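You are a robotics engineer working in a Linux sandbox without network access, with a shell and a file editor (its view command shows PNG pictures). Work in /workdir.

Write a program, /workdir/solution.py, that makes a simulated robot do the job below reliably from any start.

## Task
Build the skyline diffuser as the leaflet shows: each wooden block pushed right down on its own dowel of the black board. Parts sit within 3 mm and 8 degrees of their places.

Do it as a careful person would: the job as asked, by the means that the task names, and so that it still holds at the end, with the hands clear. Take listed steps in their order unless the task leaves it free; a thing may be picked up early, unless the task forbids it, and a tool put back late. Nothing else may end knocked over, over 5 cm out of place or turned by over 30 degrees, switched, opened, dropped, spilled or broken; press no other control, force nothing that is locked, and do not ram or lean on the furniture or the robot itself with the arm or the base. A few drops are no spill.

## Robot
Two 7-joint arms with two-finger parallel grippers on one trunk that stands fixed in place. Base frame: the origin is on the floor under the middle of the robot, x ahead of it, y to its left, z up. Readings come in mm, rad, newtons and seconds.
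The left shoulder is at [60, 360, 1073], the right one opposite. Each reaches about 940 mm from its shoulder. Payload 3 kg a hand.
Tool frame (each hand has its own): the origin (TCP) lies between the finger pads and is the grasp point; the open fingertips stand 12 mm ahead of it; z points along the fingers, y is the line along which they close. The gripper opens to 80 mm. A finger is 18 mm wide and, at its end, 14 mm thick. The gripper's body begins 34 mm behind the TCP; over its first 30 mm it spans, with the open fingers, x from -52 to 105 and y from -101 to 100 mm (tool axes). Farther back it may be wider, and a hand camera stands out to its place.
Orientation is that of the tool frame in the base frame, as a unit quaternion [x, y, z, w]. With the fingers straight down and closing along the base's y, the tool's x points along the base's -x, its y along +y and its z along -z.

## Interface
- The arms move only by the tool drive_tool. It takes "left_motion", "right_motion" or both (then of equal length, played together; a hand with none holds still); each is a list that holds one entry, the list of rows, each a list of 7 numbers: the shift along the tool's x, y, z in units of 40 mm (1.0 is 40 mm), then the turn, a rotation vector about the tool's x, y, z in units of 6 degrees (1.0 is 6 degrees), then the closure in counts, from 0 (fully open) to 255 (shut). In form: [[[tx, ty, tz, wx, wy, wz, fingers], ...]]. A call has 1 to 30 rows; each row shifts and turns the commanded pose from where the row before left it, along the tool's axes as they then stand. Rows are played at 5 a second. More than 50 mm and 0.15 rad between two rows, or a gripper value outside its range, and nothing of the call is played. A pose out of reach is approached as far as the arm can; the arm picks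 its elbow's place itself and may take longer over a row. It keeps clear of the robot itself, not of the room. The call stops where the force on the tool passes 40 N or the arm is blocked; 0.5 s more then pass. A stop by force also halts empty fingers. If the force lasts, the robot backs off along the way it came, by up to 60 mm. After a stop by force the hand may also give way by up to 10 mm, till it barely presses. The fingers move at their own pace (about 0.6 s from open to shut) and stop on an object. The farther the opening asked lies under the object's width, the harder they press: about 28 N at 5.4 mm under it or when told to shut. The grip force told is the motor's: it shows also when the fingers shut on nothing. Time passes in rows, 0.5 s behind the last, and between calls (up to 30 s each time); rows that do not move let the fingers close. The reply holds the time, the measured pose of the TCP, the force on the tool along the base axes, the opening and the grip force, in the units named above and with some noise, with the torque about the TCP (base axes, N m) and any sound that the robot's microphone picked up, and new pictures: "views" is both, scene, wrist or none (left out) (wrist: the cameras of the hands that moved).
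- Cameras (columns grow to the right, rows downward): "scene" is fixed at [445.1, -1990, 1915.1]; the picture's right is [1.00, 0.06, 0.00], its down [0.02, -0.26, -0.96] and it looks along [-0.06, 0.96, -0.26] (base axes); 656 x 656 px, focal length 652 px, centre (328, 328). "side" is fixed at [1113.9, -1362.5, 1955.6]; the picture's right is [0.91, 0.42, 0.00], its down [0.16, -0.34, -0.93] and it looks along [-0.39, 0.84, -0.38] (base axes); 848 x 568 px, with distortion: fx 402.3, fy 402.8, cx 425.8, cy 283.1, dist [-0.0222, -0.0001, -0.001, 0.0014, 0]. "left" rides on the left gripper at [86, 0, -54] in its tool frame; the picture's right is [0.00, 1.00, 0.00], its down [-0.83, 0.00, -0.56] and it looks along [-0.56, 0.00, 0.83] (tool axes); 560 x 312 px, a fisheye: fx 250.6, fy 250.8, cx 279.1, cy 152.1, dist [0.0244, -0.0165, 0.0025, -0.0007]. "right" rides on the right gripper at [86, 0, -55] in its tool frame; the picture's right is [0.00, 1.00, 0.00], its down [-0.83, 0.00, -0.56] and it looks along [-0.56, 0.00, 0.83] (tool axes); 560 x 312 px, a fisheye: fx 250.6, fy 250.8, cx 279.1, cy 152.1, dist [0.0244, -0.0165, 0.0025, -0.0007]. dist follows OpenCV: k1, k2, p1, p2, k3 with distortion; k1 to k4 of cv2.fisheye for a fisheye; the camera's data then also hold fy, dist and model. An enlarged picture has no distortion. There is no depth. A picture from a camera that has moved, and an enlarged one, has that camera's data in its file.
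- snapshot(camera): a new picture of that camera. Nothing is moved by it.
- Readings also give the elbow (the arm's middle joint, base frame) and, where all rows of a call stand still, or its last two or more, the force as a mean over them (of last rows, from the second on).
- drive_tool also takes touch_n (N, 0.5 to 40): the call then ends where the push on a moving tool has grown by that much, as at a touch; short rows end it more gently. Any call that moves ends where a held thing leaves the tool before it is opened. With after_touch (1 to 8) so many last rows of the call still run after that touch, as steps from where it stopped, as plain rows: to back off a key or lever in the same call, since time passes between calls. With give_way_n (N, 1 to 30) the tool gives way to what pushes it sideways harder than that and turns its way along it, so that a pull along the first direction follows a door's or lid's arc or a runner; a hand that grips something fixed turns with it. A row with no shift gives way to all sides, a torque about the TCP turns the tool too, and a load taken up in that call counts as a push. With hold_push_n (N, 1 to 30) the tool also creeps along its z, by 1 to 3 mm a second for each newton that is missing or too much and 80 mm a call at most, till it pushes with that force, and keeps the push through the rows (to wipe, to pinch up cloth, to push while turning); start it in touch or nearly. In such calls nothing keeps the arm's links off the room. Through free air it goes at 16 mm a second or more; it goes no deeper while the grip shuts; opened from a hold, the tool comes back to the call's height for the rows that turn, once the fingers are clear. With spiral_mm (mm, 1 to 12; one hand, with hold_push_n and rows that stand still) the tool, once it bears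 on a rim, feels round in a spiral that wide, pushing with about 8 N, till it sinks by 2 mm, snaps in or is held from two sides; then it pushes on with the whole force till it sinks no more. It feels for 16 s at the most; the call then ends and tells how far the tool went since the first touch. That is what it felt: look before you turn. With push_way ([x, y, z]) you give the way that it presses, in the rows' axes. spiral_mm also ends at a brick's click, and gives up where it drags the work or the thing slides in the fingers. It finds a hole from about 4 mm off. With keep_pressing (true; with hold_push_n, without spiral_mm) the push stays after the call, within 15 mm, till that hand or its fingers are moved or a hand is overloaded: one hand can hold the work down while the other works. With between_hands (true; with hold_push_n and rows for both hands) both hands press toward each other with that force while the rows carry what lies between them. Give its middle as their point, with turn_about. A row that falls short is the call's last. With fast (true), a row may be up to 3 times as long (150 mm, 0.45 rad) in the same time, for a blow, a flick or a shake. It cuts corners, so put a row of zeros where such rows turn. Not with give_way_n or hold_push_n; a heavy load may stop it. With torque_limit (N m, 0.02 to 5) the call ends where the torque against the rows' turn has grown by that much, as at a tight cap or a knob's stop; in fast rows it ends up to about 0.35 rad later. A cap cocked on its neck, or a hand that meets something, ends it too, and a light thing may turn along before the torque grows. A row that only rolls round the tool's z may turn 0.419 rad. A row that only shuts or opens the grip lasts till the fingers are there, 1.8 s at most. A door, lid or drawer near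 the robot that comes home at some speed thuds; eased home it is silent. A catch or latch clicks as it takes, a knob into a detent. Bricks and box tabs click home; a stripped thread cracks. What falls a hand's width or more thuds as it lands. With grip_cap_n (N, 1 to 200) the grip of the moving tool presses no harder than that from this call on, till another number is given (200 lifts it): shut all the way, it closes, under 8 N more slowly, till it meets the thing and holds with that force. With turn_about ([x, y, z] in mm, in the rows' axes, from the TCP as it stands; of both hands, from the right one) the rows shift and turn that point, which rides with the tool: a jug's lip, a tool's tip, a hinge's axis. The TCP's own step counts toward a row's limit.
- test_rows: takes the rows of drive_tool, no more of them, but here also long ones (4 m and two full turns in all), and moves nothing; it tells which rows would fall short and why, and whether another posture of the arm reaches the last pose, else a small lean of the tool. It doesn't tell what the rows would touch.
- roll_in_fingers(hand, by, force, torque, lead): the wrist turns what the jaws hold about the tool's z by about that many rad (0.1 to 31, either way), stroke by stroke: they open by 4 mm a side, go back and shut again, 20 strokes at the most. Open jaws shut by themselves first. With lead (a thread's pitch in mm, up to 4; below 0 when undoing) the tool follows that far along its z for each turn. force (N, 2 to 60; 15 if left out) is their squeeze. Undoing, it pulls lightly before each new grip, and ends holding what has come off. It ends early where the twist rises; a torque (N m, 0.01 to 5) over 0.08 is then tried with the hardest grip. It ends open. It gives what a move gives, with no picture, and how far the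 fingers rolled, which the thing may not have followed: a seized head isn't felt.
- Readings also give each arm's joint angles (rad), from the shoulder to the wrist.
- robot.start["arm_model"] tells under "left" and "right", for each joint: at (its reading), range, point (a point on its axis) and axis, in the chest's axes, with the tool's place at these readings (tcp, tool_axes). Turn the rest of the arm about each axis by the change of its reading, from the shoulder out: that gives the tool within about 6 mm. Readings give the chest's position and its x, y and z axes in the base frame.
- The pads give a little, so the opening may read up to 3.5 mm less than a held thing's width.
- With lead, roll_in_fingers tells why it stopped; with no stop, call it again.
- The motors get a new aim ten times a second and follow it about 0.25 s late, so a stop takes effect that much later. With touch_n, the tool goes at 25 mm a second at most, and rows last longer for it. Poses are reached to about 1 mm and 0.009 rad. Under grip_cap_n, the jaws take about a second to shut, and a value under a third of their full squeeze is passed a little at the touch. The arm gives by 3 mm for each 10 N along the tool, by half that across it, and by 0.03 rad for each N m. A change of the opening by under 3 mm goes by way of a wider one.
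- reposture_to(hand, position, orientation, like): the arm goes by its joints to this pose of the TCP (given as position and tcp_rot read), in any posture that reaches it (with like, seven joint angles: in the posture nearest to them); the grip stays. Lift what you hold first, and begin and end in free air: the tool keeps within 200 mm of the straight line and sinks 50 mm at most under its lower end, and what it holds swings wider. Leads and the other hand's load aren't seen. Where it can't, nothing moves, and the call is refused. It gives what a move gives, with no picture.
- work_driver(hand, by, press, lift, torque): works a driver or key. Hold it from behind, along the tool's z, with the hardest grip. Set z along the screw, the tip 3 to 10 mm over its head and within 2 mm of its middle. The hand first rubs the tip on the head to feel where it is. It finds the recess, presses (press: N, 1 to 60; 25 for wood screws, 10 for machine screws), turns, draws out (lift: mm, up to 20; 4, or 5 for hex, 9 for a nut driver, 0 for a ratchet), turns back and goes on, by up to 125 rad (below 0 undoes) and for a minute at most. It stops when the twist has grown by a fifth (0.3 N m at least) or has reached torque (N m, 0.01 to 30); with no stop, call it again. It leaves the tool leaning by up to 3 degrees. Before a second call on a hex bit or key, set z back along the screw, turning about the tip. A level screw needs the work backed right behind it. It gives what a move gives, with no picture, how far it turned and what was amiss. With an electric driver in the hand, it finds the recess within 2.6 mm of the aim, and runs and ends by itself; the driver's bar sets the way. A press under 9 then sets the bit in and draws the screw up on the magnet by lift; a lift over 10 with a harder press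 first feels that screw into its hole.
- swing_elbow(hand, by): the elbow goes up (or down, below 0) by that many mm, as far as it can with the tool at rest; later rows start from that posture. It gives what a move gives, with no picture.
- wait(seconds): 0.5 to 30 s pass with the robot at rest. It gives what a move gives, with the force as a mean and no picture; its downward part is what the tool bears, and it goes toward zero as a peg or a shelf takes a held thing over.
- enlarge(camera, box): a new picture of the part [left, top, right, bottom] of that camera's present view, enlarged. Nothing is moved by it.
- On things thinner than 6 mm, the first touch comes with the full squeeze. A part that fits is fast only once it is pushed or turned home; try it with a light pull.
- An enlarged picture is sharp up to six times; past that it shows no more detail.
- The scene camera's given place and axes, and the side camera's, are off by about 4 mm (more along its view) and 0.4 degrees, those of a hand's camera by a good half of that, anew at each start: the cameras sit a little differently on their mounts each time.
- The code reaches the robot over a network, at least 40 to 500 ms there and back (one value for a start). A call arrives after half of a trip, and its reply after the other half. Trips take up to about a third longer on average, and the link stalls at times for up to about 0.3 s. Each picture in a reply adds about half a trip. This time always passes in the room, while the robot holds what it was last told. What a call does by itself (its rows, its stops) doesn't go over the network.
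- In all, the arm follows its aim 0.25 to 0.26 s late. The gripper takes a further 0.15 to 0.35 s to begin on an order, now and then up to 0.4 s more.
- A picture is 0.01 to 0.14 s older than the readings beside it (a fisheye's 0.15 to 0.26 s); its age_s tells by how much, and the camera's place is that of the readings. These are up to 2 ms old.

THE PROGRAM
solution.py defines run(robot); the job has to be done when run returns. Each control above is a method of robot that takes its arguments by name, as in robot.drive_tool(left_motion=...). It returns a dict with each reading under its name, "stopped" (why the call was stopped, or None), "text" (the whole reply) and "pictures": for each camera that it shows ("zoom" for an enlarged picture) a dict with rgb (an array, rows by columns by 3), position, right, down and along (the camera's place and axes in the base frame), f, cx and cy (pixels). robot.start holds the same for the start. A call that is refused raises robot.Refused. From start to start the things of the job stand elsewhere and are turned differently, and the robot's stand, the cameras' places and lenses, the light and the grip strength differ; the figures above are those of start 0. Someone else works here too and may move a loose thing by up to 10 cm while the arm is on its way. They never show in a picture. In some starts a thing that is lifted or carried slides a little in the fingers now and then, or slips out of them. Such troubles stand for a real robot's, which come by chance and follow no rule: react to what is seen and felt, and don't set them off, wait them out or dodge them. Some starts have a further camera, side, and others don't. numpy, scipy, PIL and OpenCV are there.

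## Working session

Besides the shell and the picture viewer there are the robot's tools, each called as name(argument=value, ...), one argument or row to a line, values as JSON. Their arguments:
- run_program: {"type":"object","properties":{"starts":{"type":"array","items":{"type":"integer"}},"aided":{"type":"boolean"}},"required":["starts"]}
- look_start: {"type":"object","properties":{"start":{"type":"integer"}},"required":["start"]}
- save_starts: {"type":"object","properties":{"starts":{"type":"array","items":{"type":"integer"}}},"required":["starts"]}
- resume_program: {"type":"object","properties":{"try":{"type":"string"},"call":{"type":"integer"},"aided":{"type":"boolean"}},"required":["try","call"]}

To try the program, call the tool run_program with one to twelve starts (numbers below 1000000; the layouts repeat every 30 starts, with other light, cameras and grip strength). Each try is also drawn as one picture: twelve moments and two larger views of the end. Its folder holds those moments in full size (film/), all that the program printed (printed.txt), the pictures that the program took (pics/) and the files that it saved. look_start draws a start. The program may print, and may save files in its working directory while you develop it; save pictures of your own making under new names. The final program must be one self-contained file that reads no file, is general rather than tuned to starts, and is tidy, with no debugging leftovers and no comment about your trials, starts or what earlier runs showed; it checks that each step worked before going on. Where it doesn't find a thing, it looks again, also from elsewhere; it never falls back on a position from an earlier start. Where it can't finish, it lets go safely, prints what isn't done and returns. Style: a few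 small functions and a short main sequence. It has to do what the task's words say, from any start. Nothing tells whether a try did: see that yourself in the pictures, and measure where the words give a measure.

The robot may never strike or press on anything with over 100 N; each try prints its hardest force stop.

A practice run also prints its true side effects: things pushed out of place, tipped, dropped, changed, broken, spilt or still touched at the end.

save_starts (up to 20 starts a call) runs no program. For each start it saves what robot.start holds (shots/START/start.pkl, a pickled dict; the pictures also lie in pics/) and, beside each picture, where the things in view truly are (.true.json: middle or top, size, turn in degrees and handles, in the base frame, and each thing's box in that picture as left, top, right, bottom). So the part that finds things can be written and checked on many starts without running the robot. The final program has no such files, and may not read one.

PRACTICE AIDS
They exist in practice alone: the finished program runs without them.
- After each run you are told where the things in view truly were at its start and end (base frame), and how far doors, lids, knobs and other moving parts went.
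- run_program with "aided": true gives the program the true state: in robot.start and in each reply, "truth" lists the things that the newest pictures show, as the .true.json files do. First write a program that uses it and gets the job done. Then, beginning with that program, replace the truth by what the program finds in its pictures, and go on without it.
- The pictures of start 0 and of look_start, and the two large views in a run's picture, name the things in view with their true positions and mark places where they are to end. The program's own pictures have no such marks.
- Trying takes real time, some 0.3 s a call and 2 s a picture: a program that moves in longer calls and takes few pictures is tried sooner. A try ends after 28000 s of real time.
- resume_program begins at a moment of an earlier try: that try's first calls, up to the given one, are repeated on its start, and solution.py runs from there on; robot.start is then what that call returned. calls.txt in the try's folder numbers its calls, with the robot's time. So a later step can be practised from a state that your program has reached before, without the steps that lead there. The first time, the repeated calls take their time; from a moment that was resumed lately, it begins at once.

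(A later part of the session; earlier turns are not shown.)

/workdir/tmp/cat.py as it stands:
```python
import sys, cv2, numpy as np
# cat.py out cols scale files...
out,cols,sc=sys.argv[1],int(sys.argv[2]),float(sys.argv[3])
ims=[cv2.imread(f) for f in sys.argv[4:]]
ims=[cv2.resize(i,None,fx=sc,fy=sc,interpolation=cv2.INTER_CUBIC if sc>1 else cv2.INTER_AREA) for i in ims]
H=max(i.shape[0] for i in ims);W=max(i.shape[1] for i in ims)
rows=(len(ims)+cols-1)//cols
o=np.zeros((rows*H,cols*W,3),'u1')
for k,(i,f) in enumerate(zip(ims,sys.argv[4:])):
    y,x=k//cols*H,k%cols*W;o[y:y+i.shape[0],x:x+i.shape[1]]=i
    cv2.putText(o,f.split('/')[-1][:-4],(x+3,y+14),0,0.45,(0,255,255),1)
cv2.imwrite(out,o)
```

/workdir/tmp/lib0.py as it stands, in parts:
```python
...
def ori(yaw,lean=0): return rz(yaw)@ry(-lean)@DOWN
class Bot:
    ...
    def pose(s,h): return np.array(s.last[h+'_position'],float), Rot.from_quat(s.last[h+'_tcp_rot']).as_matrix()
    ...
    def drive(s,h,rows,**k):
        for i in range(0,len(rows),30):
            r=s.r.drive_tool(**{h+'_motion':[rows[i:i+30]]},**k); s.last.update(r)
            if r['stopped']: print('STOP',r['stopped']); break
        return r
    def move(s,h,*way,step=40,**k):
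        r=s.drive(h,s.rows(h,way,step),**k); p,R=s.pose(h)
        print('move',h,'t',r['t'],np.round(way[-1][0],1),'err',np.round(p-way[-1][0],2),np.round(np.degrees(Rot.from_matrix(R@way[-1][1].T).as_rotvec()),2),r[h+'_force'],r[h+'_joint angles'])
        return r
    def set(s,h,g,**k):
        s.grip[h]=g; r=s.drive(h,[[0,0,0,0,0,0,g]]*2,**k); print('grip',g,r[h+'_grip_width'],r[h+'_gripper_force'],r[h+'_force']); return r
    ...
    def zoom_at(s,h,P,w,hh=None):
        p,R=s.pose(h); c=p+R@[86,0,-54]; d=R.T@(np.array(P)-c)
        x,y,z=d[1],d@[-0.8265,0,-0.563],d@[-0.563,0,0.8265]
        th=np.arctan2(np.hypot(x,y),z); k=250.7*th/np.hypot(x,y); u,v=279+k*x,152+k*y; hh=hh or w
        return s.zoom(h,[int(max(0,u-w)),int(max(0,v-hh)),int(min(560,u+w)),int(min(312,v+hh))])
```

View /workdir/tmp/a.png

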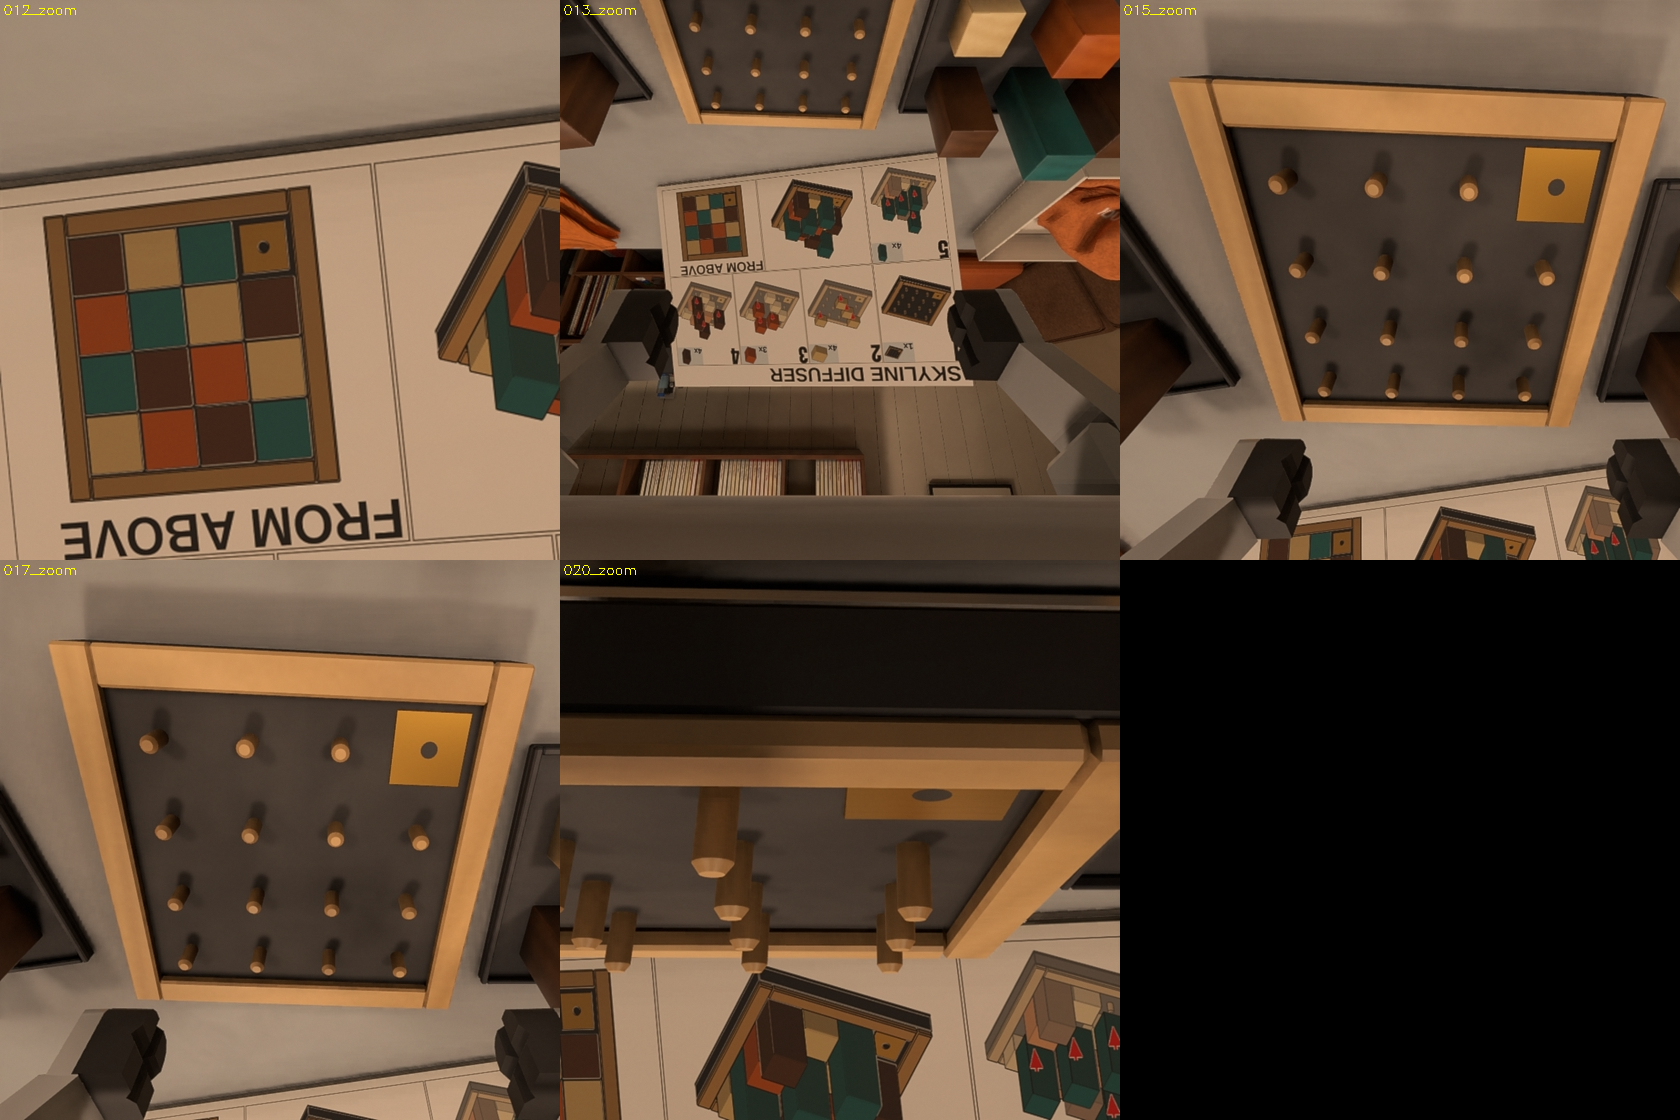

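View /workdir/tmp/b.png

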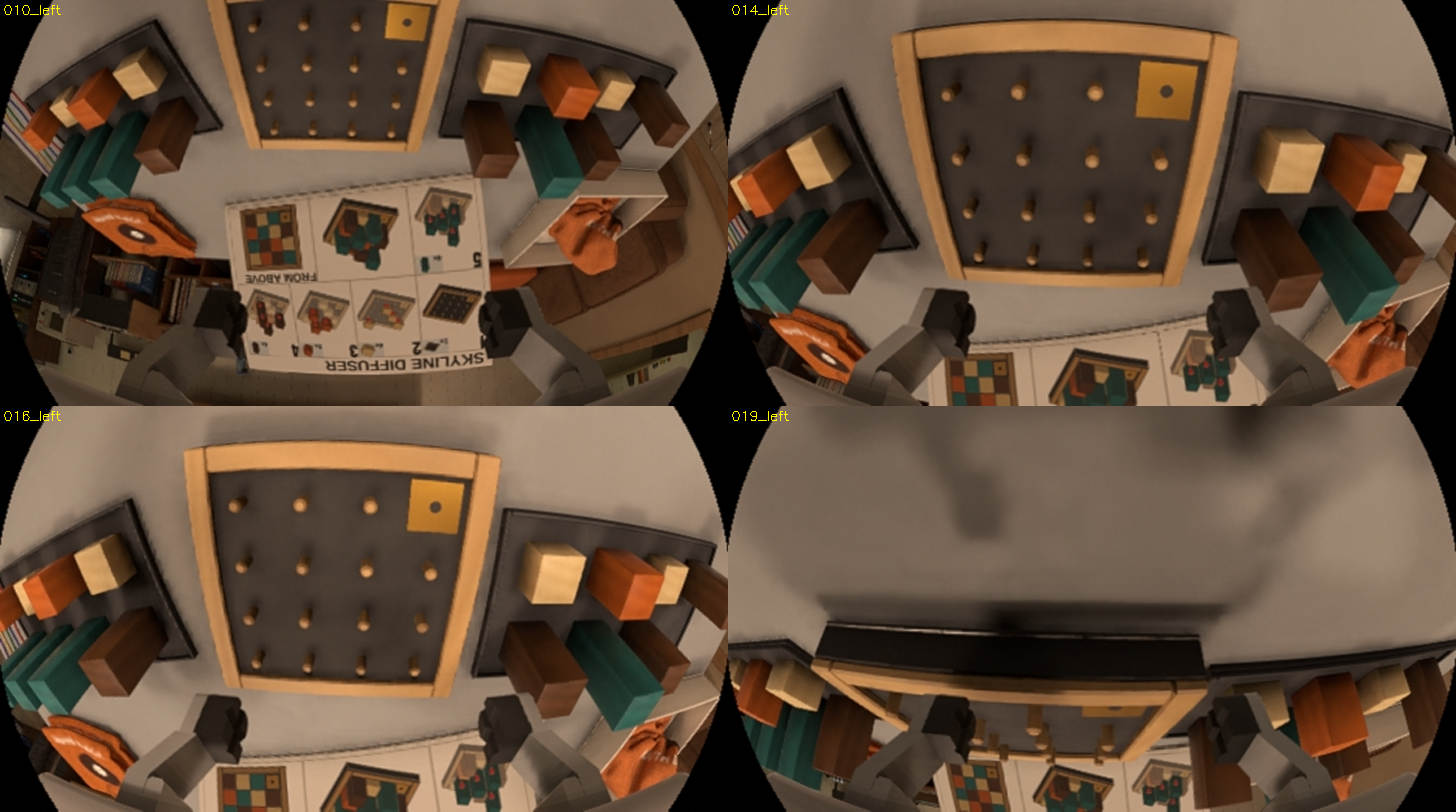

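```bash
cd /workdir; cat > tmp/geo.py <<'E'
import json, numpy as np, cv2
from scipy.optimize import least_squares
def cam(f):
    c=json.load(open(f+'.json')); 
    for k in ('position','right','down','along'): c[k]=np.array(c[k])
    c['rgb']=cv2.imread(f+'.png')[:,:,::-1]; return c
def ray(c,u,v): return c['along']+c['right']*(u-c['cx'])/c['f']+c['down']*(v-c['cy'])/c['f']
def at(c,u,v,z):
    d=ray(c,u,v); return c['position']+d*(z-c['position'][2])/d[2]
def tri(obs):
    A=np.zeros((3,3));b=np.zeros(3)
    for c,u,v in obs:
        d=ray(c,u,v);d/=np.linalg.norm(d);M=np.eye(3)-np.outer(d,d);A+=M;b+=M@c['position']
    return np.linalg.solve(A,b)
if __name__=='__main__':
    a,b,c,d=[cam('runs/005_start0/pics/0%d_zoom'%i) for i in (15,17,20,13)]
    for x in (a,b,c,d): print(x['position'],x['f'],x['cx'],x['cy'])
    for u,v in [(156,185),(253,189),(348,192),(177,271),(262,274),(345,277),(427,280),(205,391),(271,393),(338,395),(404,397)]:
        print(at(a,u,v,781).round(1))
    print('dowel',tri([(a,348,192),(c,712-560,873-560)]), tri([(a,427,280),(c,915-560,918-560)]))
    print('plate',tri([(a,436,187),(c,932-560,795-560)]),tri([(a,396,220),(c,845-560,820-560)]))
    print('inner far corner top',tri([(a,428,409),(c,945-560,946-560)]))
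    print('inner near corner top',tri([(a,489,140),(c,1040-560,789-560)]))
    for z in (763,765,769,771):
        print(z,[at(a,u,v,z).round(1) for u,v in [(50,80),(545,98),(449,426),(165,420),(105,124),(489,140)]], 'plate',[at(a,u,v,z).round(1) for u,v in [(405,148),(480,150),(467,223),(396,220),(436,187)]])
E
python3 tmp/geo.py
```

```text
[677.   -8.8 952.5] 382.5 339.0 321.2
[680.2  -8.3 970.9] 427.2 330.2 317.4
[561.1  24.2 820.7] 838.9 301.0 -46.9
[ 5.9820e+02 -6.0000e-01  1.0162e+03] 349.3 252.4 182.0
[722.8 -88.5 781. ]
[724.9 -46.4 781. ]
[726.5  -4.6 781. ]
[764.7 -89.8 781. ]
[766.8 -47.6 781. ]
[768.9  -5.9 781. ]
[771.   35.8 781. ]
[848.2 -93.1 781. ]
[850.4 -52.2 781. ]
[852.6 -10.2 781. ]
[854.9  31.6 781. ]
dowel [725.7823922   -4.2940543  783.87695042] [769.50242313  35.41528564 783.83681156]
plate [728.09444191  37.38804335 768.95178594] [743.79319891  19.8215022  769.30014468]
inner far corner top [873.93950545  50.87557583 773.99252529]
inner near corner top [707.05614267  55.14010778 774.68767812]
763 [array([ 684.4, -129.1,  763. ]), array([692.6,  80.4, 763. ]), array([904.6,  72.1, 763. ]), array([ 895.3, -137.4,  763. ]), array([ 701., -112.,  763.]), array([709. ,  59.8, 763. ])] plate [array([712.1,  21.9, 763. ]), array([713.2,  56.6, 763. ]), array([748. ,  56.9, 763. ]), array([746. ,  20.4, 763. ]), array([729.7,  38.6, 763. ])]
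765 [array([ 684.3, -127.8,  765. ]), array([692.5,  79.4, 765. ]), array([902.1,  71.3, 765. ]), array([ 893., -136.,  765.]), array([ 700.8, -110.9,  765. ]), array([708.7,  59.1, 765. ])] plate [array([711.7,  21.6, 765. ]), array([712.8,  55.9, 765. ]), array([747.2,  56.3, 765. ]), array([745.3,  20.1, 765. ]), array([729.2,  38.1, 765. ])]
769 [array([ 684.1, -125.3,  769. ]), array([692.2,  77.5, 769. ]), array([897.3,  69.6, 769. ]), array([ 888.4, -133.3,  769. ]), array([ 700.3, -108.7,  769. ]), array([708. ,  57.7, 769. ])] plate [array([710.9,  21. , 769. ]), array([712.1,  54.5, 769. ]), array([745.7,  54.9, 769. ]), array([743.9,  19.5, 769. ]), array([728.1,  37.1, 769. ])]
771 [array([ 684.1, -124. ,  771. ]), array([692. ,  76.6, 771. ]), array([894.9,  68.7, 771. ]), array([ 886.1, -132. ,  771. ]), array([ 700. , -107.7,  771. ]), array([707.7,  56.9, 771. ])] plate [array([710.6,  20.6, 771. ]), array([711.7,  53.8, 771. ]), array([745. ,  54.2, 771. ]), array([743.1,  19.2, 771. ]), array([727.5,  36.6, 771. ])]
```

```bash
cd /workdir; cat tmp/lib0.py > solution.py; cat >> solution.py <<'E'
def run(robot):
    b=Bot(robot); h='left'
    def still(h,n=2):
        r=b.drive(h,[[0,0,0,0,0,0,b.grip[h]]]*n); print('  still',r['t'],r[h+'_position'],np.round(np.degrees(Rot.from_quat(r[h+'_tcp_rot']).as_euler('zyx')),2),r[h+'_force'],r[h+'_torque'])
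    b.move(h,((700,-25,900),ori(-3-90)))
    print(b.last['text'])
    still(h);still(h);still(h)
    b.move(h,((700,-25,900),ori(-3-90)));still(h)
    b.move(h,((700,-25,900),ori(-3-90)));still(h)
    b.set(h,150)
    b.move(h,((695,-23.2,800),ori(-93)));still(h)
    b.move(h,((695,-23.2,779),ori(-93)),touch_n=8);still(h)
    b.set(h,255)
    for x in (680,650,620,590):
        b.move(h,((x,-23.2+(695-x)*0.2,779),ori(-93)),step=10);still(h)
    b.set(h,150)
    b.move(h,((590,0,900),ori(-93)),((700,0,950),ori(0)),views='wrist')
    b.set(h,40)
    b.move(h,((773,353,900),ori(0)));still(h)
    b.move(h,((773,353,817),ori(0)));still(h)
    b.set(h,255)
    b.move(h,((773,353,950),ori(0)),((600,100,1100),ori(0)));still(h)
    b.zoom_at(h,(600,100,1070),150)
    b.move('right',((600,-250,1000),ori(90,45)),views='both');still('right')
    b.zoom_at('right',(600,100,1100),100)
    b.move('right',((600,-150,960),ori(90,80)),views='both');still('right')
    b.zoom_at('right',(600,100,1100),100)
    b.move(h,((600,100,1150),ori(90)));still(h)
    b.zoom_at('right',(600,100,1150),80)
E
```

```text
(no output)
```

run_program(
  starts=[0],
)

```text
start 0: the program ran to its end; ended at 73 s after 42 calls; force stops 0; side effects: sky long is still touched; picture: runs/006_start0/film.png
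truly, at the start (base frame, mm): dowel board middle [787.0, -28.0, 760.0], turned -93.0 degrees; cream block middle [773.0, 137.0, 760.0], turned -90.0 degrees; cream block middle [762.0, -231.0, 760.0], turned -80.0 degrees; cream block middle [773.0, 281.0, 760.0], turned -90.0 degrees; cream block middle [786.0, -373.0, 760.0], turned -80.0 degrees; orange block middle [774.0, -302.0, 772.0], turned -80.0 degrees; orange block middle [773.0, 209.0, 772.0], turned -90.0 degrees; orange block middle [798.0, -444.0, 772.0], turned -80.0 degrees; brown block middle [773.0, 353.0, 785.0], turned -90.0 degrees; brown block middle [847.0, 137.0, 785.0], turned -90.0 degrees; brown block middle [834.0, -219.0, 785.0], turned -80.0 degrees; brown block middle [847.0, 281.0, 785.0], turned -90.0 degrees; teal block middle [859.0, -360.0, 797.0], turned -80.0 degrees; teal block middle [847.0, -289.0, 797.0], turned -80.0 degrees; teal block middle [847.0, 209.0, 797.0], turned -90.0 degrees; teal block middle [871.0, -431.0, 797.0], turned -80.0 degrees
truly, at the end (base frame, mm): dowel board middle [683.0, -9.0, 760.0], turned -93.0 degrees; cream block middle [773.0, 137.0, 760.0], turned -90.0 degrees; cream block middle [762.0, -231.0, 760.0], turned -80.0 degrees; cream block middle [773.0, 281.0, 760.0], turned -90.0 degrees; cream block middle [786.0, -373.0, 760.0], turned -80.0 degrees; orange block middle [774.0, -302.0, 772.0], turned -80.0 degrees; orange block middle [773.0, 209.0, 772.0], turned -90.0 degrees; orange block middle [798.0, -444.0, 772.0], turned -80.0 degrees; brown block middle [602.0, 100.0, 1118.0], turned 0.0 degrees; brown block middle [847.0, 137.0, 785.0], turned -90.0 degrees; brown block middle [834.0, -219.0, 785.0], turned -80.0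 degrees; brown block middle [847.0, 281.0, 785.0], turned -90.0 degrees; teal block middle [859.0, -360.0, 797.0], turned -80.0 degrees; teal block middle [847.0, -289.0, 797.0], turned -80.0 degrees; teal block middle [847.0, 209.0, 797.0], turned -90.0 degrees; teal block middle [871.0, -431.0, 797.0], turned -80.0 degrees
 0.24 179.91] [5.9, 0.2, 0.1] [-0.06, 0.06, -0.09]
move left t 26.5 [650.  -14.2 779. ] err [1.7 0.2 0.8] [-0.25 -0.24 -0.08] [7.1, -0.1, -0.2] [0.33, 0.883, 0.276, 1.546, -0.312, 0.749, -0.885]
  still 27.9 [651.7, -14.0, 779.8] [-86.92   0.24 179.75] [8.9, -0.1, -0.3] [-0.03, -0.1, -0.09]
move left t 29.6 [620.   -8.2 779. ] err [-0.4 -0.4  1.8] [-0.42 -0.56  0.  ] [8.7, -1.0, 1.0] [0.326, 0.803, 0.279, 1.703, -0.321, 0.668, -0.846]
  still 30.9 [619.6, -8.6, 780.8] [-87.     0.4  179.75] [8.6, -0.5, 1.4] [-0.11, -0.03, -0.1]
move left t 32.7 [590.   -2.2 779. ] err [ 1.2 -0.9  2.2] [ 0.07 -0.41  0.25] [11.0, -1.6, 3.8] [0.333, 0.74, 0.278, 1.817, -0.332, 0.625, -0.808]
  still 34.0 [591.2, -3.1, 781.2] [ -87.25    0.41 -179.93] [10.9, -1.1, 3.9] [-0.07, -0.16, -0.08]
grip 150 32.3 0.0 [-1.4, -0.6, -0.4]
move left t 40.1 [700   0 950] err [-1.7 -2.1 -5.5] [0.11 1.03 0.11] [-0.6, 0.1, 0.2] [0.471, 0.721, 0.061, 1.328, -0.037, 1.11, 0.534]
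grip 40 67.5 0.1 [-1.0, -0.2, 0.0]
move left t 45.0 [773 353 900] err [-1.9 -1.   1.1] [-0.11  0.23  0.11] [-0.4, 0.1, 0.7] [0.03, 0.686, -0.024, 1.508, 0.021, 0.951, 0.0]
  still 46.4 [771.1, 352.1, 901.1] [ 1.7989e+02 -1.1000e-01 -1.7989e+02] [0.2, 0.1, -0.7] [0.03, 0.0, 0.0]
move left t 47.9 [773 353 817] err [2.1 1.5 2.2] [0.11 0.11 0.11] [-0.3, -1.0, 0.7] [0.026, 0.831, -0.023, 1.484, 0.021, 0.831, -0.002]
  still 49.3 [774.8, 354.5, 818.7] [ 1.7989e+02 -1.1000e-01 -1.7989e+02] [-0.5, 0.3, -0.4] [-0.02, -0.01, 0.01]
grip 255 39.4 28.2 [0.2, 0.0, -0.2]
move left t 54.6 [ 600  100 1100] err [-4.1 -1.4 -3.3] [ 0.   -0.23 -0.34] [-0.2, -0.1, -1.3] [0.333, 0.127, 0.127, 1.841, -0.019, 1.171, 0.463]
  still 55.9 [596.2, 98.5, 1096.9] [-179.66    0.23  180.  ] [0.2, 0.1, -1.2] [0.0, -0.01, -0.01]
move right t 60.3 [ 600 -250 1000] err [-0.8  1.   0.3] [ 0.08 -0.15 -0.06] [-0.2, -0.6, 0.3] [-0.305, 0.14, 0.312, 2.173, 0.894, 1.051, -2.119]
  still 62.2 [599.4, -249.6, 999.6] [ 8.9890e+01  4.0000e-02 -1.3503e+02] [1.4, 0.7, -0.1] [-0.02, 0.03, 0.02]
move right t 64.8 [ 600 -150  960] err [1.6 0.6 1.9] [ 0.13 -0.12 -0.1 ] [0.3, -0.8, 0.2] [-0.396, 0.443, 0.471, 2.126, 1.382, 1.25, -2.498]
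  still 66.6 [601.2, -149.6, 961.0] [ 89.91   0.24 -99.98] [0.2, -0.6, 0.2] [0.03, 0.04, 0.0]
move left t 70.8 [ 600  100 1150] err [1.4 1.6 1.5] [-0.   -0.16 -0.08] [-0.4, -0.6, -1.1] [0.391, 0.117, 0.058, 1.714, -0.007, 1.307, 2.019]
  still 72.1 [601.4, 101.6, 1151.1] [ 8.968e+01  1.600e-01 -1.800e+02] [0.0, 0.1, -1.9] [-0.01, 0.0, 0.04]
```

```bash
cd /workdir; head -32 runs/006_start0/printed.txt; python3 tmp/cat.py tmp/a.png 2 1.2 runs/006_start0/pics/*zoom.png; ls runs/006_start0/pics/ | grep png
```

```text
move left t 3.4 [700 -25 900] err [-0.5 -0.9 -1. ] [ 0.24 -0.09 -0.08] [-0.2, -0.4, 0.1] [0.332, 0.84, 0.305, 1.285, -0.265, 1.056, -0.953]
t: 3.4
left_position: [699.5, -25.9, 899.0]
left_tcp_rot: [0.726, 0.688, 0.002, -0.001]
left_force: [-0.2, -0.4, 0.1]
left_torque: [0.0, 0.0, 0.0]
left_grip_width: 80.0
left_gripper_force: 0.0
left_joint angles: [0.332, 0.84, 0.305, 1.285, -0.265, 1.056, -0.953]
left_elbow: [323.1, 244.4, 1225.0]
right_position: [441.0, -744.0, 994.9]
right_tcp_rot: [0.0, 1.0, 0.0, 0.0]
right_force: [0.3, -0.1, 0.2]
right_torque: [-0.01, -0.01, -0.04]
right_grip_width: 80.1
right_gripper_force: 0.0
right_joint angles: [-0.792, 0.07, 0.003, 2.19, 0.0, 0.88, -0.787]
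right_elbow: [133.3, -433.5, 1381.9]
left joints allow a turn about the tool's z of: [2.967, -3.316]
chest position: [-0.1, 0.2, 1073.0]
chest axes: [[1.0, 0.0, 0.0001], [0.0, 1.0, -0.0001], [-0.0001, 0.0001, 1.0]]
  still 4.8 [699.0, -25.4, 899.3] [ -87.25    0.25 -179.76] [0.1, 0.6, -0.4] [0.02, 0.05, -0.02]
  still 6.2 [699.0, -25.4, 899.2] [ -87.25    0.25 -179.76] [0.2, 0.3, -0.3] [-0.03, 0.01, 0.03]
  still 7.5 [699.0, -25.4, 899.3] [ -87.25    0.25 -179.76] [-0.1, 0.4, -0.2] [0.03, -0.02, 0.01]
move left t 8.6 [700 -25 900] err [0.  0.5 0.1] [-0.4   0.25 -0.4 ] [0.5, 0.3, 0.2] [0.321, 0.836, 0.312, 1.288, -0.257, 1.056, -0.967]
  still 9.9 [700.1, -24.3, 899.8] [-86.68  -0.25 179.6 ] [0.2, -1.1, 0.2] [0.0, 0.01, -0.01]
move left t 11.1 [700 -25 900] err [ 0.3 -0.3 -0.1] [0.09 0.24 0.25] [0.0, 0.6, 0.1] [0.328, 0.841, 0.307, 1.276, -0.26, 1.066, -0.955]
  still 12.4 [700.2, -25.4, 900.1] [ -87.24   -0.24 -179.91] [0.4, -0.5, 0.6] [0.02, -0.05, 0.01]
grip 150 33.5 0.0 [0.2, 0.4, 0.1]
move left t 15.9 [695.  -23.2 800. ] err [-1.2 -0.2 -1. ] [ 0.08 -0.08  0.25] [0.4, 0.7, 0.7] [0.346, 0.977, 0.274, 1.307, -0.295, 0.897, -0.93]
  still 17.3 [693.6, -23.3, 798.9] [-8.7250e+01  8.0000e-02 -1.7992e+02] [0.6, 0.1, -0.6] [0.03, 0.01, 0.0]
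move left t 19.0 [695.  -23.2 779. ] err [ 2.  -0.3 -0.1] [ 0.08 -0.08 -0.4 ] [0.0, -0.2, 0.3] [0.351, 1.026, 0.269, 1.272, -0.302, 0.883, -0.942]
000_left.png
000_right.png
000_scene.png
000_side.png
029_left.png
041_zoom.png
042_right.png
042_scene.png
044_zoom.png
045_right.png
045_scene.png
047_zoom.png
051_zoom.png
```

View /workdir/tmp/a.png

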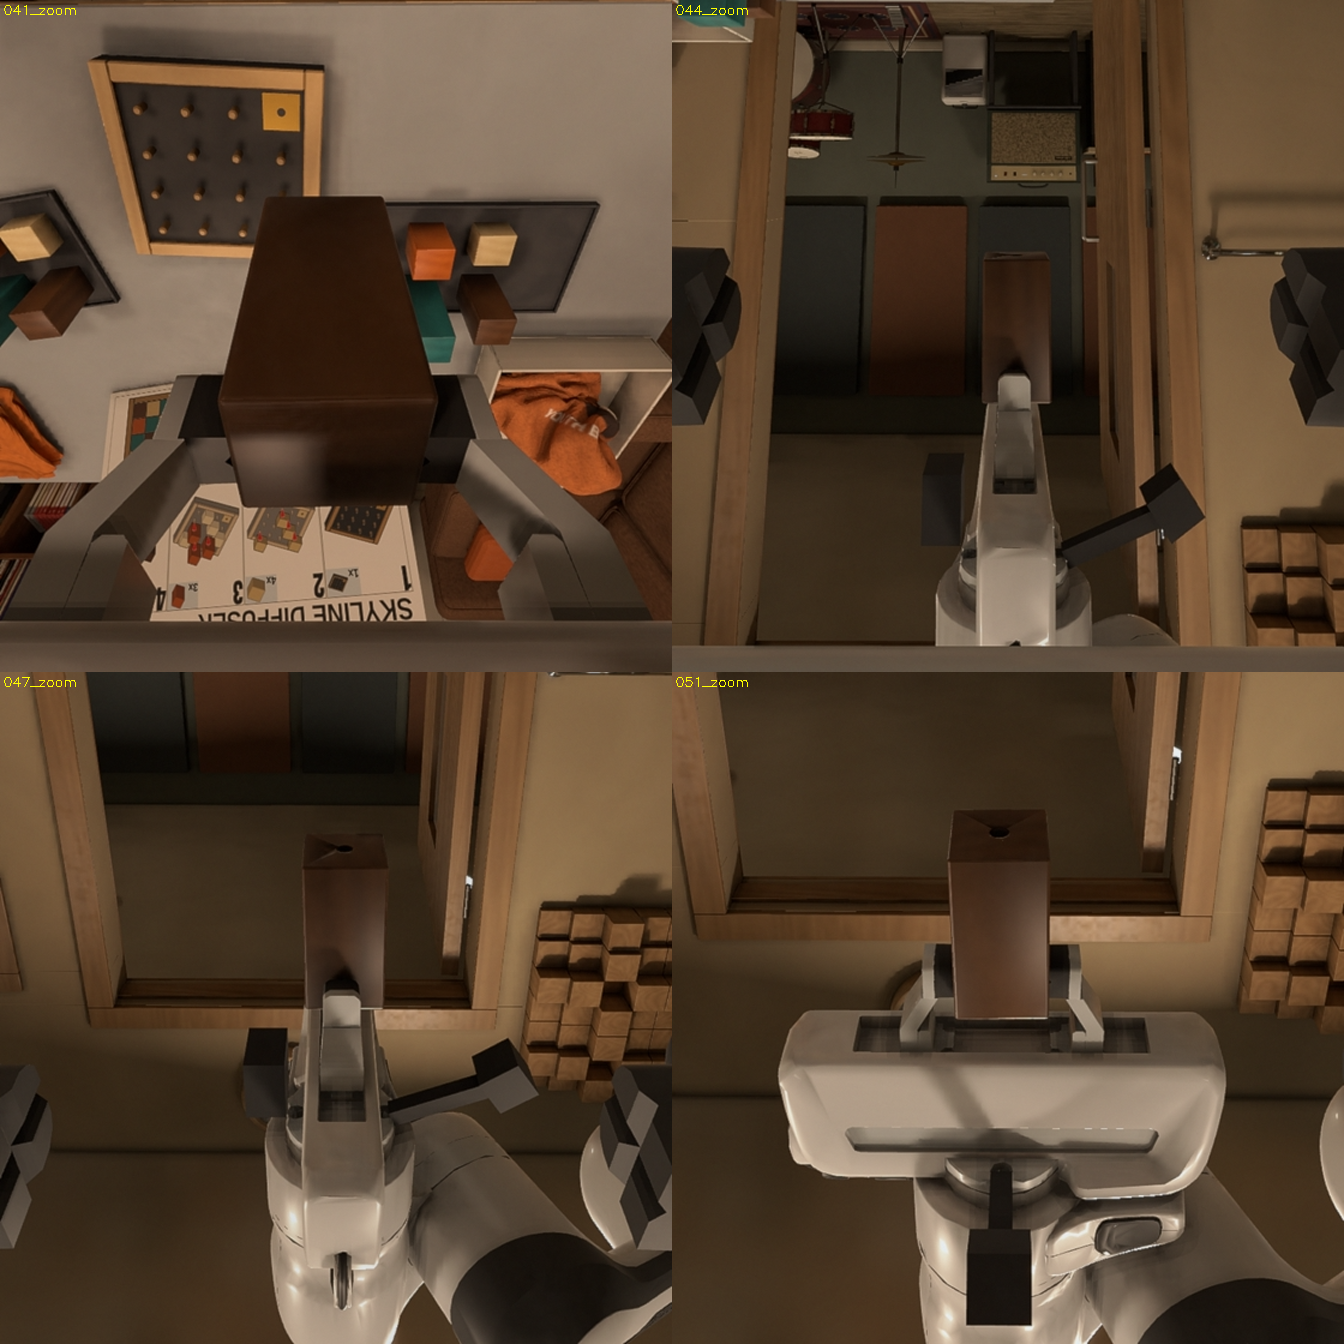

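```bash
cd /workdir; cat tmp/lib0.py > solution.py; cat >> solution.py <<'E'
def run(robot):
    b=Bot(robot); h='left'
    cp,cR=b.pose(h)
    def rel(d,n=1,tail=0,**k):
        nonlocal cp
        d=np.array(d,float); t=cR.T@d/40/n
        r=b.drive(h,[[*map(float,t),0,0,0,0]]*n+[[0]*7]*tail,**k); cp=cp+d
        p,R=b.pose(h)
        print(d,n,tail,'err',np.round(p-cp,1),np.round(np.degrees(Rot.from_matrix(R@cR.T).as_rotvec()),2),r['t'])
    rel([130,-200,-100],8);rel([0,0,0]);rel([0,0,0],10)
    for i in range(3): rel([1,0,0])
    for i in range(3): rel([-1,0,0])
    for i in range(3): rel([0,0.5,0])
    for i in range(3): rel([0,-0.5,0])
    for i in range(3): rel([0,0,-10],3)
    for i in range(3): rel([0,0,-2],1)
    rel([0,0,40],2,2);rel([0,0,-40],2,2);rel([0,0,40],2,2);rel([0,0,-40],10,2,touch_n=5)
    rel([50,100,40],4,2);rel([0,0,-40],2,2);rel([0,0,-40],10,2,touch_n=5)
    rel([-50,-100,40],4,2);rel([0,0,-40],2,2);rel([0,0,-10],10,2,touch_n=5)
E
```

```text
(no output)
```

run_program(
  starts=[0],
)

```text
start 0: the program ran to its end; ended at 52 s after 31 calls; force stops 0; side effects: none; picture: runs/007_start0/film.png
truly, at the start (base frame, mm): dowel board middle [787.0, -28.0, 760.0], turned -93.0 degrees; cream block middle [773.0, 137.0, 760.0], turned -90.0 degrees; cream block middle [762.0, -231.0, 760.0], turned -80.0 degrees; cream block middle [773.0, 281.0, 760.0], turned -90.0 degrees; cream block middle [786.0, -373.0, 760.0], turned -80.0 degrees; orange block middle [774.0, -302.0, 772.0], turned -80.0 degrees; orange block middle [773.0, 209.0, 772.0], turned -90.0 degrees; orange block middle [798.0, -444.0, 772.0], turned -80.0 degrees; brown block middle [773.0, 353.0, 785.0], turned -90.0 degrees; brown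 block middle [847.0, 137.0, 785.0], turned -90.0 degrees; brown block middle [834.0, -219.0, 785.0], turned -80.0 degrees; brown block middle [847.0, 281.0, 785.0], turned -90.0 degrees; teal block middle [859.0, -360.0, 797.0], turned -80.0 degrees; teal block middle [847.0, -289.0, 797.0], turned -80.0 degrees; teal block middle [847.0, 209.0, 797.0], turned -90.0 degrees; teal block middle [871.0, -431.0, 797.0], turned -80.0 degrees
truly, at the end (base frame, mm): dowel board middle [787.0, -28.0, 760.0], turned -93.0 degrees; cream block middle [773.0, 137.0, 760.0], turned -90.0 degrees; cream block middle [762.0, -231.0, 760.0], turned -80.0 degrees; cream block middle [773.0, 281.0, 760.0], turned -90.0 degrees; cream block middle [786.0, -373.0, 760.0], turned -80.0 degrees; orange block middle [774.0, -302.0, 772.0], turned -80.0 degrees; orange block middle [773.0, 209.0, 772.0], turned -90.0 degrees; orange block middle [798.0, -444.0, 772.0], turned -80.0 degrees; brown block middle [773.0, 353.0, 785.0], turned -90.0 degrees; brown block middle [847.0, 137.0, 785.0], turned -90.0 degrees; brown block middle [834.0, -219.0, 785.0], turned -80.0 degrees; brown block middle [847.0, 281.0, 785.0], turned -90.0 degrees; teal block middle [859.0, -360.0, 797.0], turned -80.0 degrees; teal block middle [847.0, -289.0, 797.0], turned -80.0 degrees; teal block middle [847.0, 209.0, 797.0], turned -90.0 degrees; teal block middle [871.0, -431.0, 797.0], turned -80.0 degrees
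[ 130. -200. -100.] 8 0 err [-2.  -0.6  1.9] [0.23 0.11 0.  ] 2.4
[0. 0. 0.] 1 0 err [-1.8 -0.4  2.3] [0. 0. 0.] 3.5
[0. 0. 0.] 10 0 err [-1.7 -0.4  2.3] [0. 0. 0.] 6.5
[1. 0. 0.] 1 0 err [-1.2  0.8  1.2] [0. 0. 0.] 7.7
[1. 0. 0.] 1 0 err [-1.2  0.6  1.1] [0. 0. 0.] 8.8
[1. 0. 0.] 1 0 err [-1.2 -0.2  1.3] [0. 0. 0.] 10.0
[-1.  0.  0.] 1 0 err [-1.4 -0.3  1.1] [0. 0. 0.] 11.1
[-1.  0.  0.] 1 0 err [-0.4 -0.3  0.2] [0. 0. 0.] 12.3
[-1.  0.  0.] 1 0 err [-1.2 -0.1 -0.6] [0. 0. 0.] 13.4
[0.  0.5 0. ] 1 0 err [-0.8  0.3  0. ] [0. 0. 0.] 14.6
[0.  0.5 0. ] 1 0 err [-0.8 -0.2  0.1] [0. 0. 0.] 15.7
[0.  0.5 0. ] 1 0 err [-0.1  0.4  0. ] [0. 0. 0.] 16.8
[ 0.  -0.5  0. ] 1 0 err [ 0.1 -0.2  0. ] [0. 0. 0.] 18.0
[ 0.  -0.5  0. ] 1 0 err [ 0.1  0.4 -0.1] [0. 0. 0.] 19.1
[ 0.  -0.5  0. ] 1 0 err [ 0.2 -0.   0. ] [0. 0. 0.] 20.2
[  0.   0. -10.] 3 0 err [ 0.1  0.9 -0.2] [0. 0. 0.] 21.8
[  0.   0. -10.] 3 0 err [-0.1  0.8  0.5] [0. 0. 0.] 23.4
[  0.   0. -10.] 3 0 err [-1.   0.9 -0.5] [0. 0. 0.] 24.9
[ 0.  0. -2.] 1 0 err [-0.8  0.7 -0.1] [0. 0. 0.] 26.0
[ 0.  0. -2.] 1 0 err [-0.9  0.8 -0.6] [0. 0. 0.] 27.2
[ 0.  0. -2.] 1 0 err [-0.8  0.9 -0.6] [0. 0. 0.] 28.3
[ 0.  0. 40.] 2 2 err [0.3 0.8 0.6] [0. 0. 0.] 30.1
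[  0.   0. -40.] 2 2 err [ 0.4 -1.3 -0.7] [0. 0. 0.] 31.8
[ 0.  0. 40.] 2 2 err [-0.7 -0.6  0.7] [0. 0. 0.] 33.6
[  0.   0. -40.] 10 2 err [-0.7  0.5  0. ] [0. 0. 0.] 36.9
[ 50. 100.  40.] 4 2 err [-0.6 -0.2 -0.6] [0. 0. 0.] 39.1
[  0.   0. -40.] 2 2 err [-0.5 -0.6 -0.7] [0. 0. 0.] 40.8
[  0.   0. -40.] 10 2 err [ 0.  -0.3  0.1] [0. 0. 0.] 44.1
[ -50. -100.   40.] 4 2 err [0.  0.4 1.7] [0. 0. 0.] 46.2
[  0.   0. -40.] 2 2 err [-0.1 -0.6  0.9] [0. 0. 0.] 48.0
[  0.   0. -10.] 10 2 err [-0.7  0.2  0.7] [0. 0. 0.] 51.4
```

```bash
cd /workdir; cat > tmp/lib1.py <<'E'
import numpy as np, pickle
from scipy.spatial.transform import Rotation as Rot
DOWN=np.diag([-1.,1,-1])
def pose(p,yaw=0,lean=0):
    T=np.eye(4); T[:3,:3]=Rot.from_euler('ZY',[yaw,-lean],degrees=True).as_matrix()@DOWN; T[:3,3]=p; return T
class Arm:
    def __init__(s,robot,side):
        s.robot,s.side,s.fingers=robot,side,0; s.read(robot.start); s.aim=s.pose.copy()
    def read(s,r):
        s.last=r; s.pose=np.eye(4); s.pose[:3,3]=r[s.side+'_position']; s.pose[:3,:3]=Rot.from_quat(r[s.side+'_tcp_rot']).as_matrix()
        s.force=np.array(r[s.side+'_force']); s.width=r[s.side+'_grip_width']
    def play(s,rows,**k):
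        r=s.robot.drive_tool(**{s.side+'_motion':[[[*map(float,x),s.fingers] for x in rows]]},**k); s.read(r)
        if r['stopped']: print('   STOP',r['stopped'],r['text'].split('\n')[0][:200])
        return r['stopped']
    def go(s,*way,step=35,tail=1,log=True,**k):
        rows=[];T=s.aim
        for G in way:
            w=Rot.from_matrix(T[:3,:3].T@G[:3,:3]).as_rotvec(); d=G[:3,3]-T[:3,3]
            n=max(1,int(np.ceil(max(np.linalg.norm(d)/step,np.linalg.norm(w)/.13)))); R=T[:3,:3]
            for i in range(n):
                rows.append([*(R.T@d/n/40),*(np.degrees(w/n)/6)]); R=R@Rot.from_rotvec(w/n).as_matrix()
            T=G
        rows=np.round(rows+[[0]*6]*tail,6)
        for i in range(0,len(rows),30):
            st=s.play(rows[i:i+30],**k)
            if st: break
        s.aim=s.pose.copy() if st else T.copy()
        if log: s.log('go',T)
        return st
    def log(s,tag,T):
        print(tag,s.side[0],s.last['t'],np.round(T[:3,3],1),'e',np.round(s.pose[:3,3]-T[:3,3],1),np.round(np.degrees(Rot.from_matrix(s.pose[:3,:3]@T[:3,:3].T).as_rotvec()),2),'F',s.force,s.width)
    def grip(s,mm):
        s.fingers=int(round(255*(1-mm/80))); s.play([[0]*6]*2)
    def look(s,P,half):
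        c=s.pose[:3,3]+s.pose[:3,:3]@[86,0,-54]; d=s.pose[:3,:3].T@(np.array(P)-c)
        x,y,z=d[1],d@[-0.8265,0,-0.563],d@[-0.563,0,0.8265]
        k=250.7*np.arctan2(np.hypot(x,y),z)/np.hypot(x,y); u,v=279+k*x,152+k*y
        return s.zoom([max(0,u-half),max(0,v-half),min(560,u+half),min(312,v+half)])
    def zoom(s,box):
        r=s.robot.enlarge(camera=s.side,box=[int(b) for b in box]); return r['pictures']['zoom']
E
cat tmp/lib1.py > solution.py; cat >> solution.py <<'E'
def run(robot):
    L=Arm(robot,'left');R=Arm(robot,'right')
    L.go(pose((700,-25,900),-93)); L.grip(33)
    L.go(pose((695,-23.2,790),-93)); L.go(pose((695,-23.2,770),-93),touch_n=5,step=3)
    L.go(pose(L.pose[:3,3]+[0,0,1.5],-93)); L.grip(0); z=L.aim[2,3]
    L.go(pose((560,-23.2,z),-93),step=12); L.grip(33); L.go(pose((560,-23.2,880),-93))
    c=np.array([652,-28.,0]); B=Rot.from_euler('z',-3,degrees=True).as_matrix()
    for A,sg in ((L,1),(R,-1)):
        for yaw,lean,back,z in ((0,0,20,900),(-60,0,20,890),(50,0,20,900),(0,25,70,880),(-25,-15,-20,930)):
            T=pose((0,0,0),yaw*sg,lean); T[:3,3]=c+[0,0,z]-back*np.array([np.cos(np.radians(yaw*sg)),np.sin(np.radians(yaw*sg)),0])
            A.go(T); A.look(c+[0,0,770],150)
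        for y,lean,x in ((130,-10,700),(300,-25,730),(470,-10,700)):
            A.go(pose((x,y*sg,1080),0,lean)); A.zoom([90,0,470,312])
        A.go(pose((500,400*sg,1050)))
    for (x,y),cell,off in (((773,137),(-0.5,0.5),(0,0)),):
        L.grip(62); L.go(pose((x,y,900),0,10)); L.look((x,y,760),70); L.go(pose((x,y,790),0,10)); L.go(pose((x,y,772),0,10),step=5,touch_n=6); L.grip(0)
        g=L.pose[:3,3]-[x,y,745]; print('g',g,L.width,L.last['left_gripper_force'])
        L.go(pose((x,y,880),0,10)); D=c+B@[cell[0]*41.5,cell[1]*41.5,0]+B@g
        L.go(pose(D+[0,0,830],-3,10)); L.zoom([120,0,440,312])
        for off in ((4,0),(3,0),(2,0),(0,3),(0,2),(0,0)):
            L.go(pose(D+[*off,786],-3,10)); L.go(pose(D+[*off,760],-3,10),touch_n=8,step=2); print('  OFF',off,'bottom',L.pose[2,3]-g[2])
        for f in (10,20,30):
            L.play([[0]*6]*6,hold_push_n=f,push_way=[float(v) for v in L.pose[:3,:3].T@[0,0,-1]]); L.log('push',L.aim); print(L.pose[2,3]-g[2],[l for l in L.last['text'].split('\n') if not l.startswith(('left_','right_','chest'))])
        L.aim=L.pose.copy(); L.grip(48); L.go(pose(D+[0,0,860],-3,10)); L.zoom([120,0,440,312])
E
```

```text
(no output)
```

run_program(
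  starts=[0],
)

```text
start 0: the program ran to its end; ended at 136 s after 70 calls; force stops 1, the hardest at 40 N; side effects: none; picture: runs/008_start0/film.png
truly, at the start (base frame, mm): dowel board middle [787.0, -28.0, 760.0], turned -93.0 degrees; cream block middle [773.0, 137.0, 760.0], turned -90.0 degrees; cream block middle [762.0, -231.0, 760.0], turned -80.0 degrees; cream block middle [773.0, 281.0, 760.0], turned -90.0 degrees; cream block middle [786.0, -373.0, 760.0], turned -80.0 degrees; orange block middle [774.0, -302.0, 772.0], turned -80.0 degrees; orange block middle [773.0, 209.0, 772.0], turned -90.0 degrees; orange block middle [798.0, -444.0, 772.0], turned -80.0 degrees; brown block middle [773.0, 353.0, 785.0], turned -90.0 degrees; brown block middle [847.0, 137.0, 785.0], turned -90.0 degrees; brown block middle [834.0, -219.0, 785.0], turned -80.0 degrees; brown block middle [847.0, 281.0, 785.0], turned -90.0 degrees; teal block middle [859.0, -360.0, 797.0], turned -80.0 degrees; teal block middle [847.0, -289.0, 797.0], turned -80.0 degrees; teal block middle [847.0, 209.0, 797.0], turned -90.0 degrees; teal block middle [871.0, -431.0, 797.0], turned -80.0 degrees
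truly, at the end (base frame, mm): dowel board middle [657.0, -27.0, 760.0], turned -93.0 degrees; cream block middle [627.0, -6.0, 789.0], turned -88.0 degrees; cream block middle [762.0, -231.0, 760.0], turned -80.0 degrees; cream block middle [773.0, 281.0, 760.0], turned -90.0 degrees; cream block middle [786.0, -373.0, 760.0], turned -80.0 degrees; orange block middle [774.0, -302.0, 772.0], turned -80.0 degrees; orange block middle [773.0, 212.0, 772.0], turned -92.0 degrees; orange block middle [798.0, -444.0, 772.0], turned -80.0 degrees; brown block middle [773.0, 353.0, 785.0], turned -90.0 degrees; brown block middle [847.0, 137.0, 785.0], turned -90.0 degrees; brown block middle [834.0, -219.0, 785.0], turned -80.0 degrees; brown block middle [847.0, 281.0, 785.0], turned -90.0 degrees; teal block middle [859.0, -360.0, 797.0], turned -80.0 degrees; teal block middle [847.0, -289.0, 797.0], turned -80.0 degrees; teal block middle [847.0, 209.0, 797.0], turned -90.0 degrees; teal block middle [871.0, -431.0, 797.0], turned -80.0 degrees
   STOP stopped in row 6 (left hand): the force on the tool changed by as much as was asked; the commanded pose now lies on the row's line, as far along as the tool got t: 115.4
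go l 115.4 [634.9  -7.6 785.9] e [ 0.4 -0.8 21. ] [-0.08  0.02  0.  ] F [-0.4  0.4  1.7] 40.1
  OFF (2, 0) bottom 781.0
go l 116.7 [632.9  -4.6 811.9] e [-0.6 -0.2  0.2] [-0.08  0.02  0.  ] F [-0.5 -0.6  0. ] 40.1
   STOP stopped in row 6 (left hand): the force on the tool changed by as much as was asked; the commanded pose now lies on the row's line, as far along as the tool got t: 118.9
go l 118.9 [632.9  -4.6 785.9] e [ 1.1  0.2 21. ] [-0.08  0.02  0.  ] F [ 0.9  0.5 -0.7] 40.1
  OFF (0, 3) bottom 781.0
go l 120.3 [632.9  -5.6 811.9] e [-0.8  0.2 -0.3] [-0.08  0.02  0.  ] F [-0.6  0.1  0.7] 40.1
   STOP stopped in row 6 (left hand): the force on the tool changed by as much as was asked; the commanded pose now lies on the row's line, as far along as the tool got t: 122.5
go l 122.5 [632.9  -5.6 785.9] e [-0.5  0.1 21. ] [-0.08  0.02  0.  ] F [-0.1  0.1  0.4] 40.1
  OFF (0, 2) bottom 781.0
go l 123.8 [632.9  -7.6 811.9] e [-0.3  0.8 -0.2] [ 0.39  0.12 -0.07] F [-0.4  0.6 -0.5] 40.1
   STOP stopped in row 6 (left hand): the force on the tool changed by as much as was asked; the commanded pose now lies on the row's line, as far along as the tool got t: 125.9
go l 125.9 [632.9  -7.6 785.9] e [ 0.6 -0.2 21. ] [ 0.39  0.12 -0.07] F [0.  0.6 1.3] 40.1
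  OFF (0, 0) bottom 781.0
push l 128.0 [633.5  -7.8 806.9] e [ 0.  -0.2 -0.1] [-0.14 -0.45  0.1 ] F [-0.7  0.3 10.3] 40.1
780.9 ['t: 128.0', "left joints allow a turn about the tool's z of: [4.887, -2.094]"]
push l 130.1 [633.5  -7.8 806.9] e [ 0.3 -0.3 -0.2] [-0.14 -0.57  0.1 ] F [-3.7  2.9 19.1] 40.1
780.8000000000001 ['t: 130.1', "left joints allow a turn about the tool's z of: [4.887, -2.094]"]
   STOP stopped in row 3 (left hand): the force on the tool passed its limit at 40 N (the readings are from after the stop); the commanded pose is now the measured one t: 131.7
push l 131.7 [633.5  -7.8 806.9] e [ 0.4 -0.6 -1.4] [-0.03 -0.57  0.11] F [-0.3 -0.4  1.4] 40.1
779.6 ['t: 131.7', "left joints allow a turn about the tool's z of: [4.887, -2.094]", 'stops so far: 1, the hardest at 40 N', 'stopped in row 3 (left hand): the force on the tool passed its limit at 40 N (the readings are from after the stop); the commanded pose is now the measured one']
go l 135.2 [632.9  -7.6 885.9] e [-0.1  1.4 -0.4] [ 0.37 -0.11  0.04] F [0.3 0.2 0.8] 47.6
```

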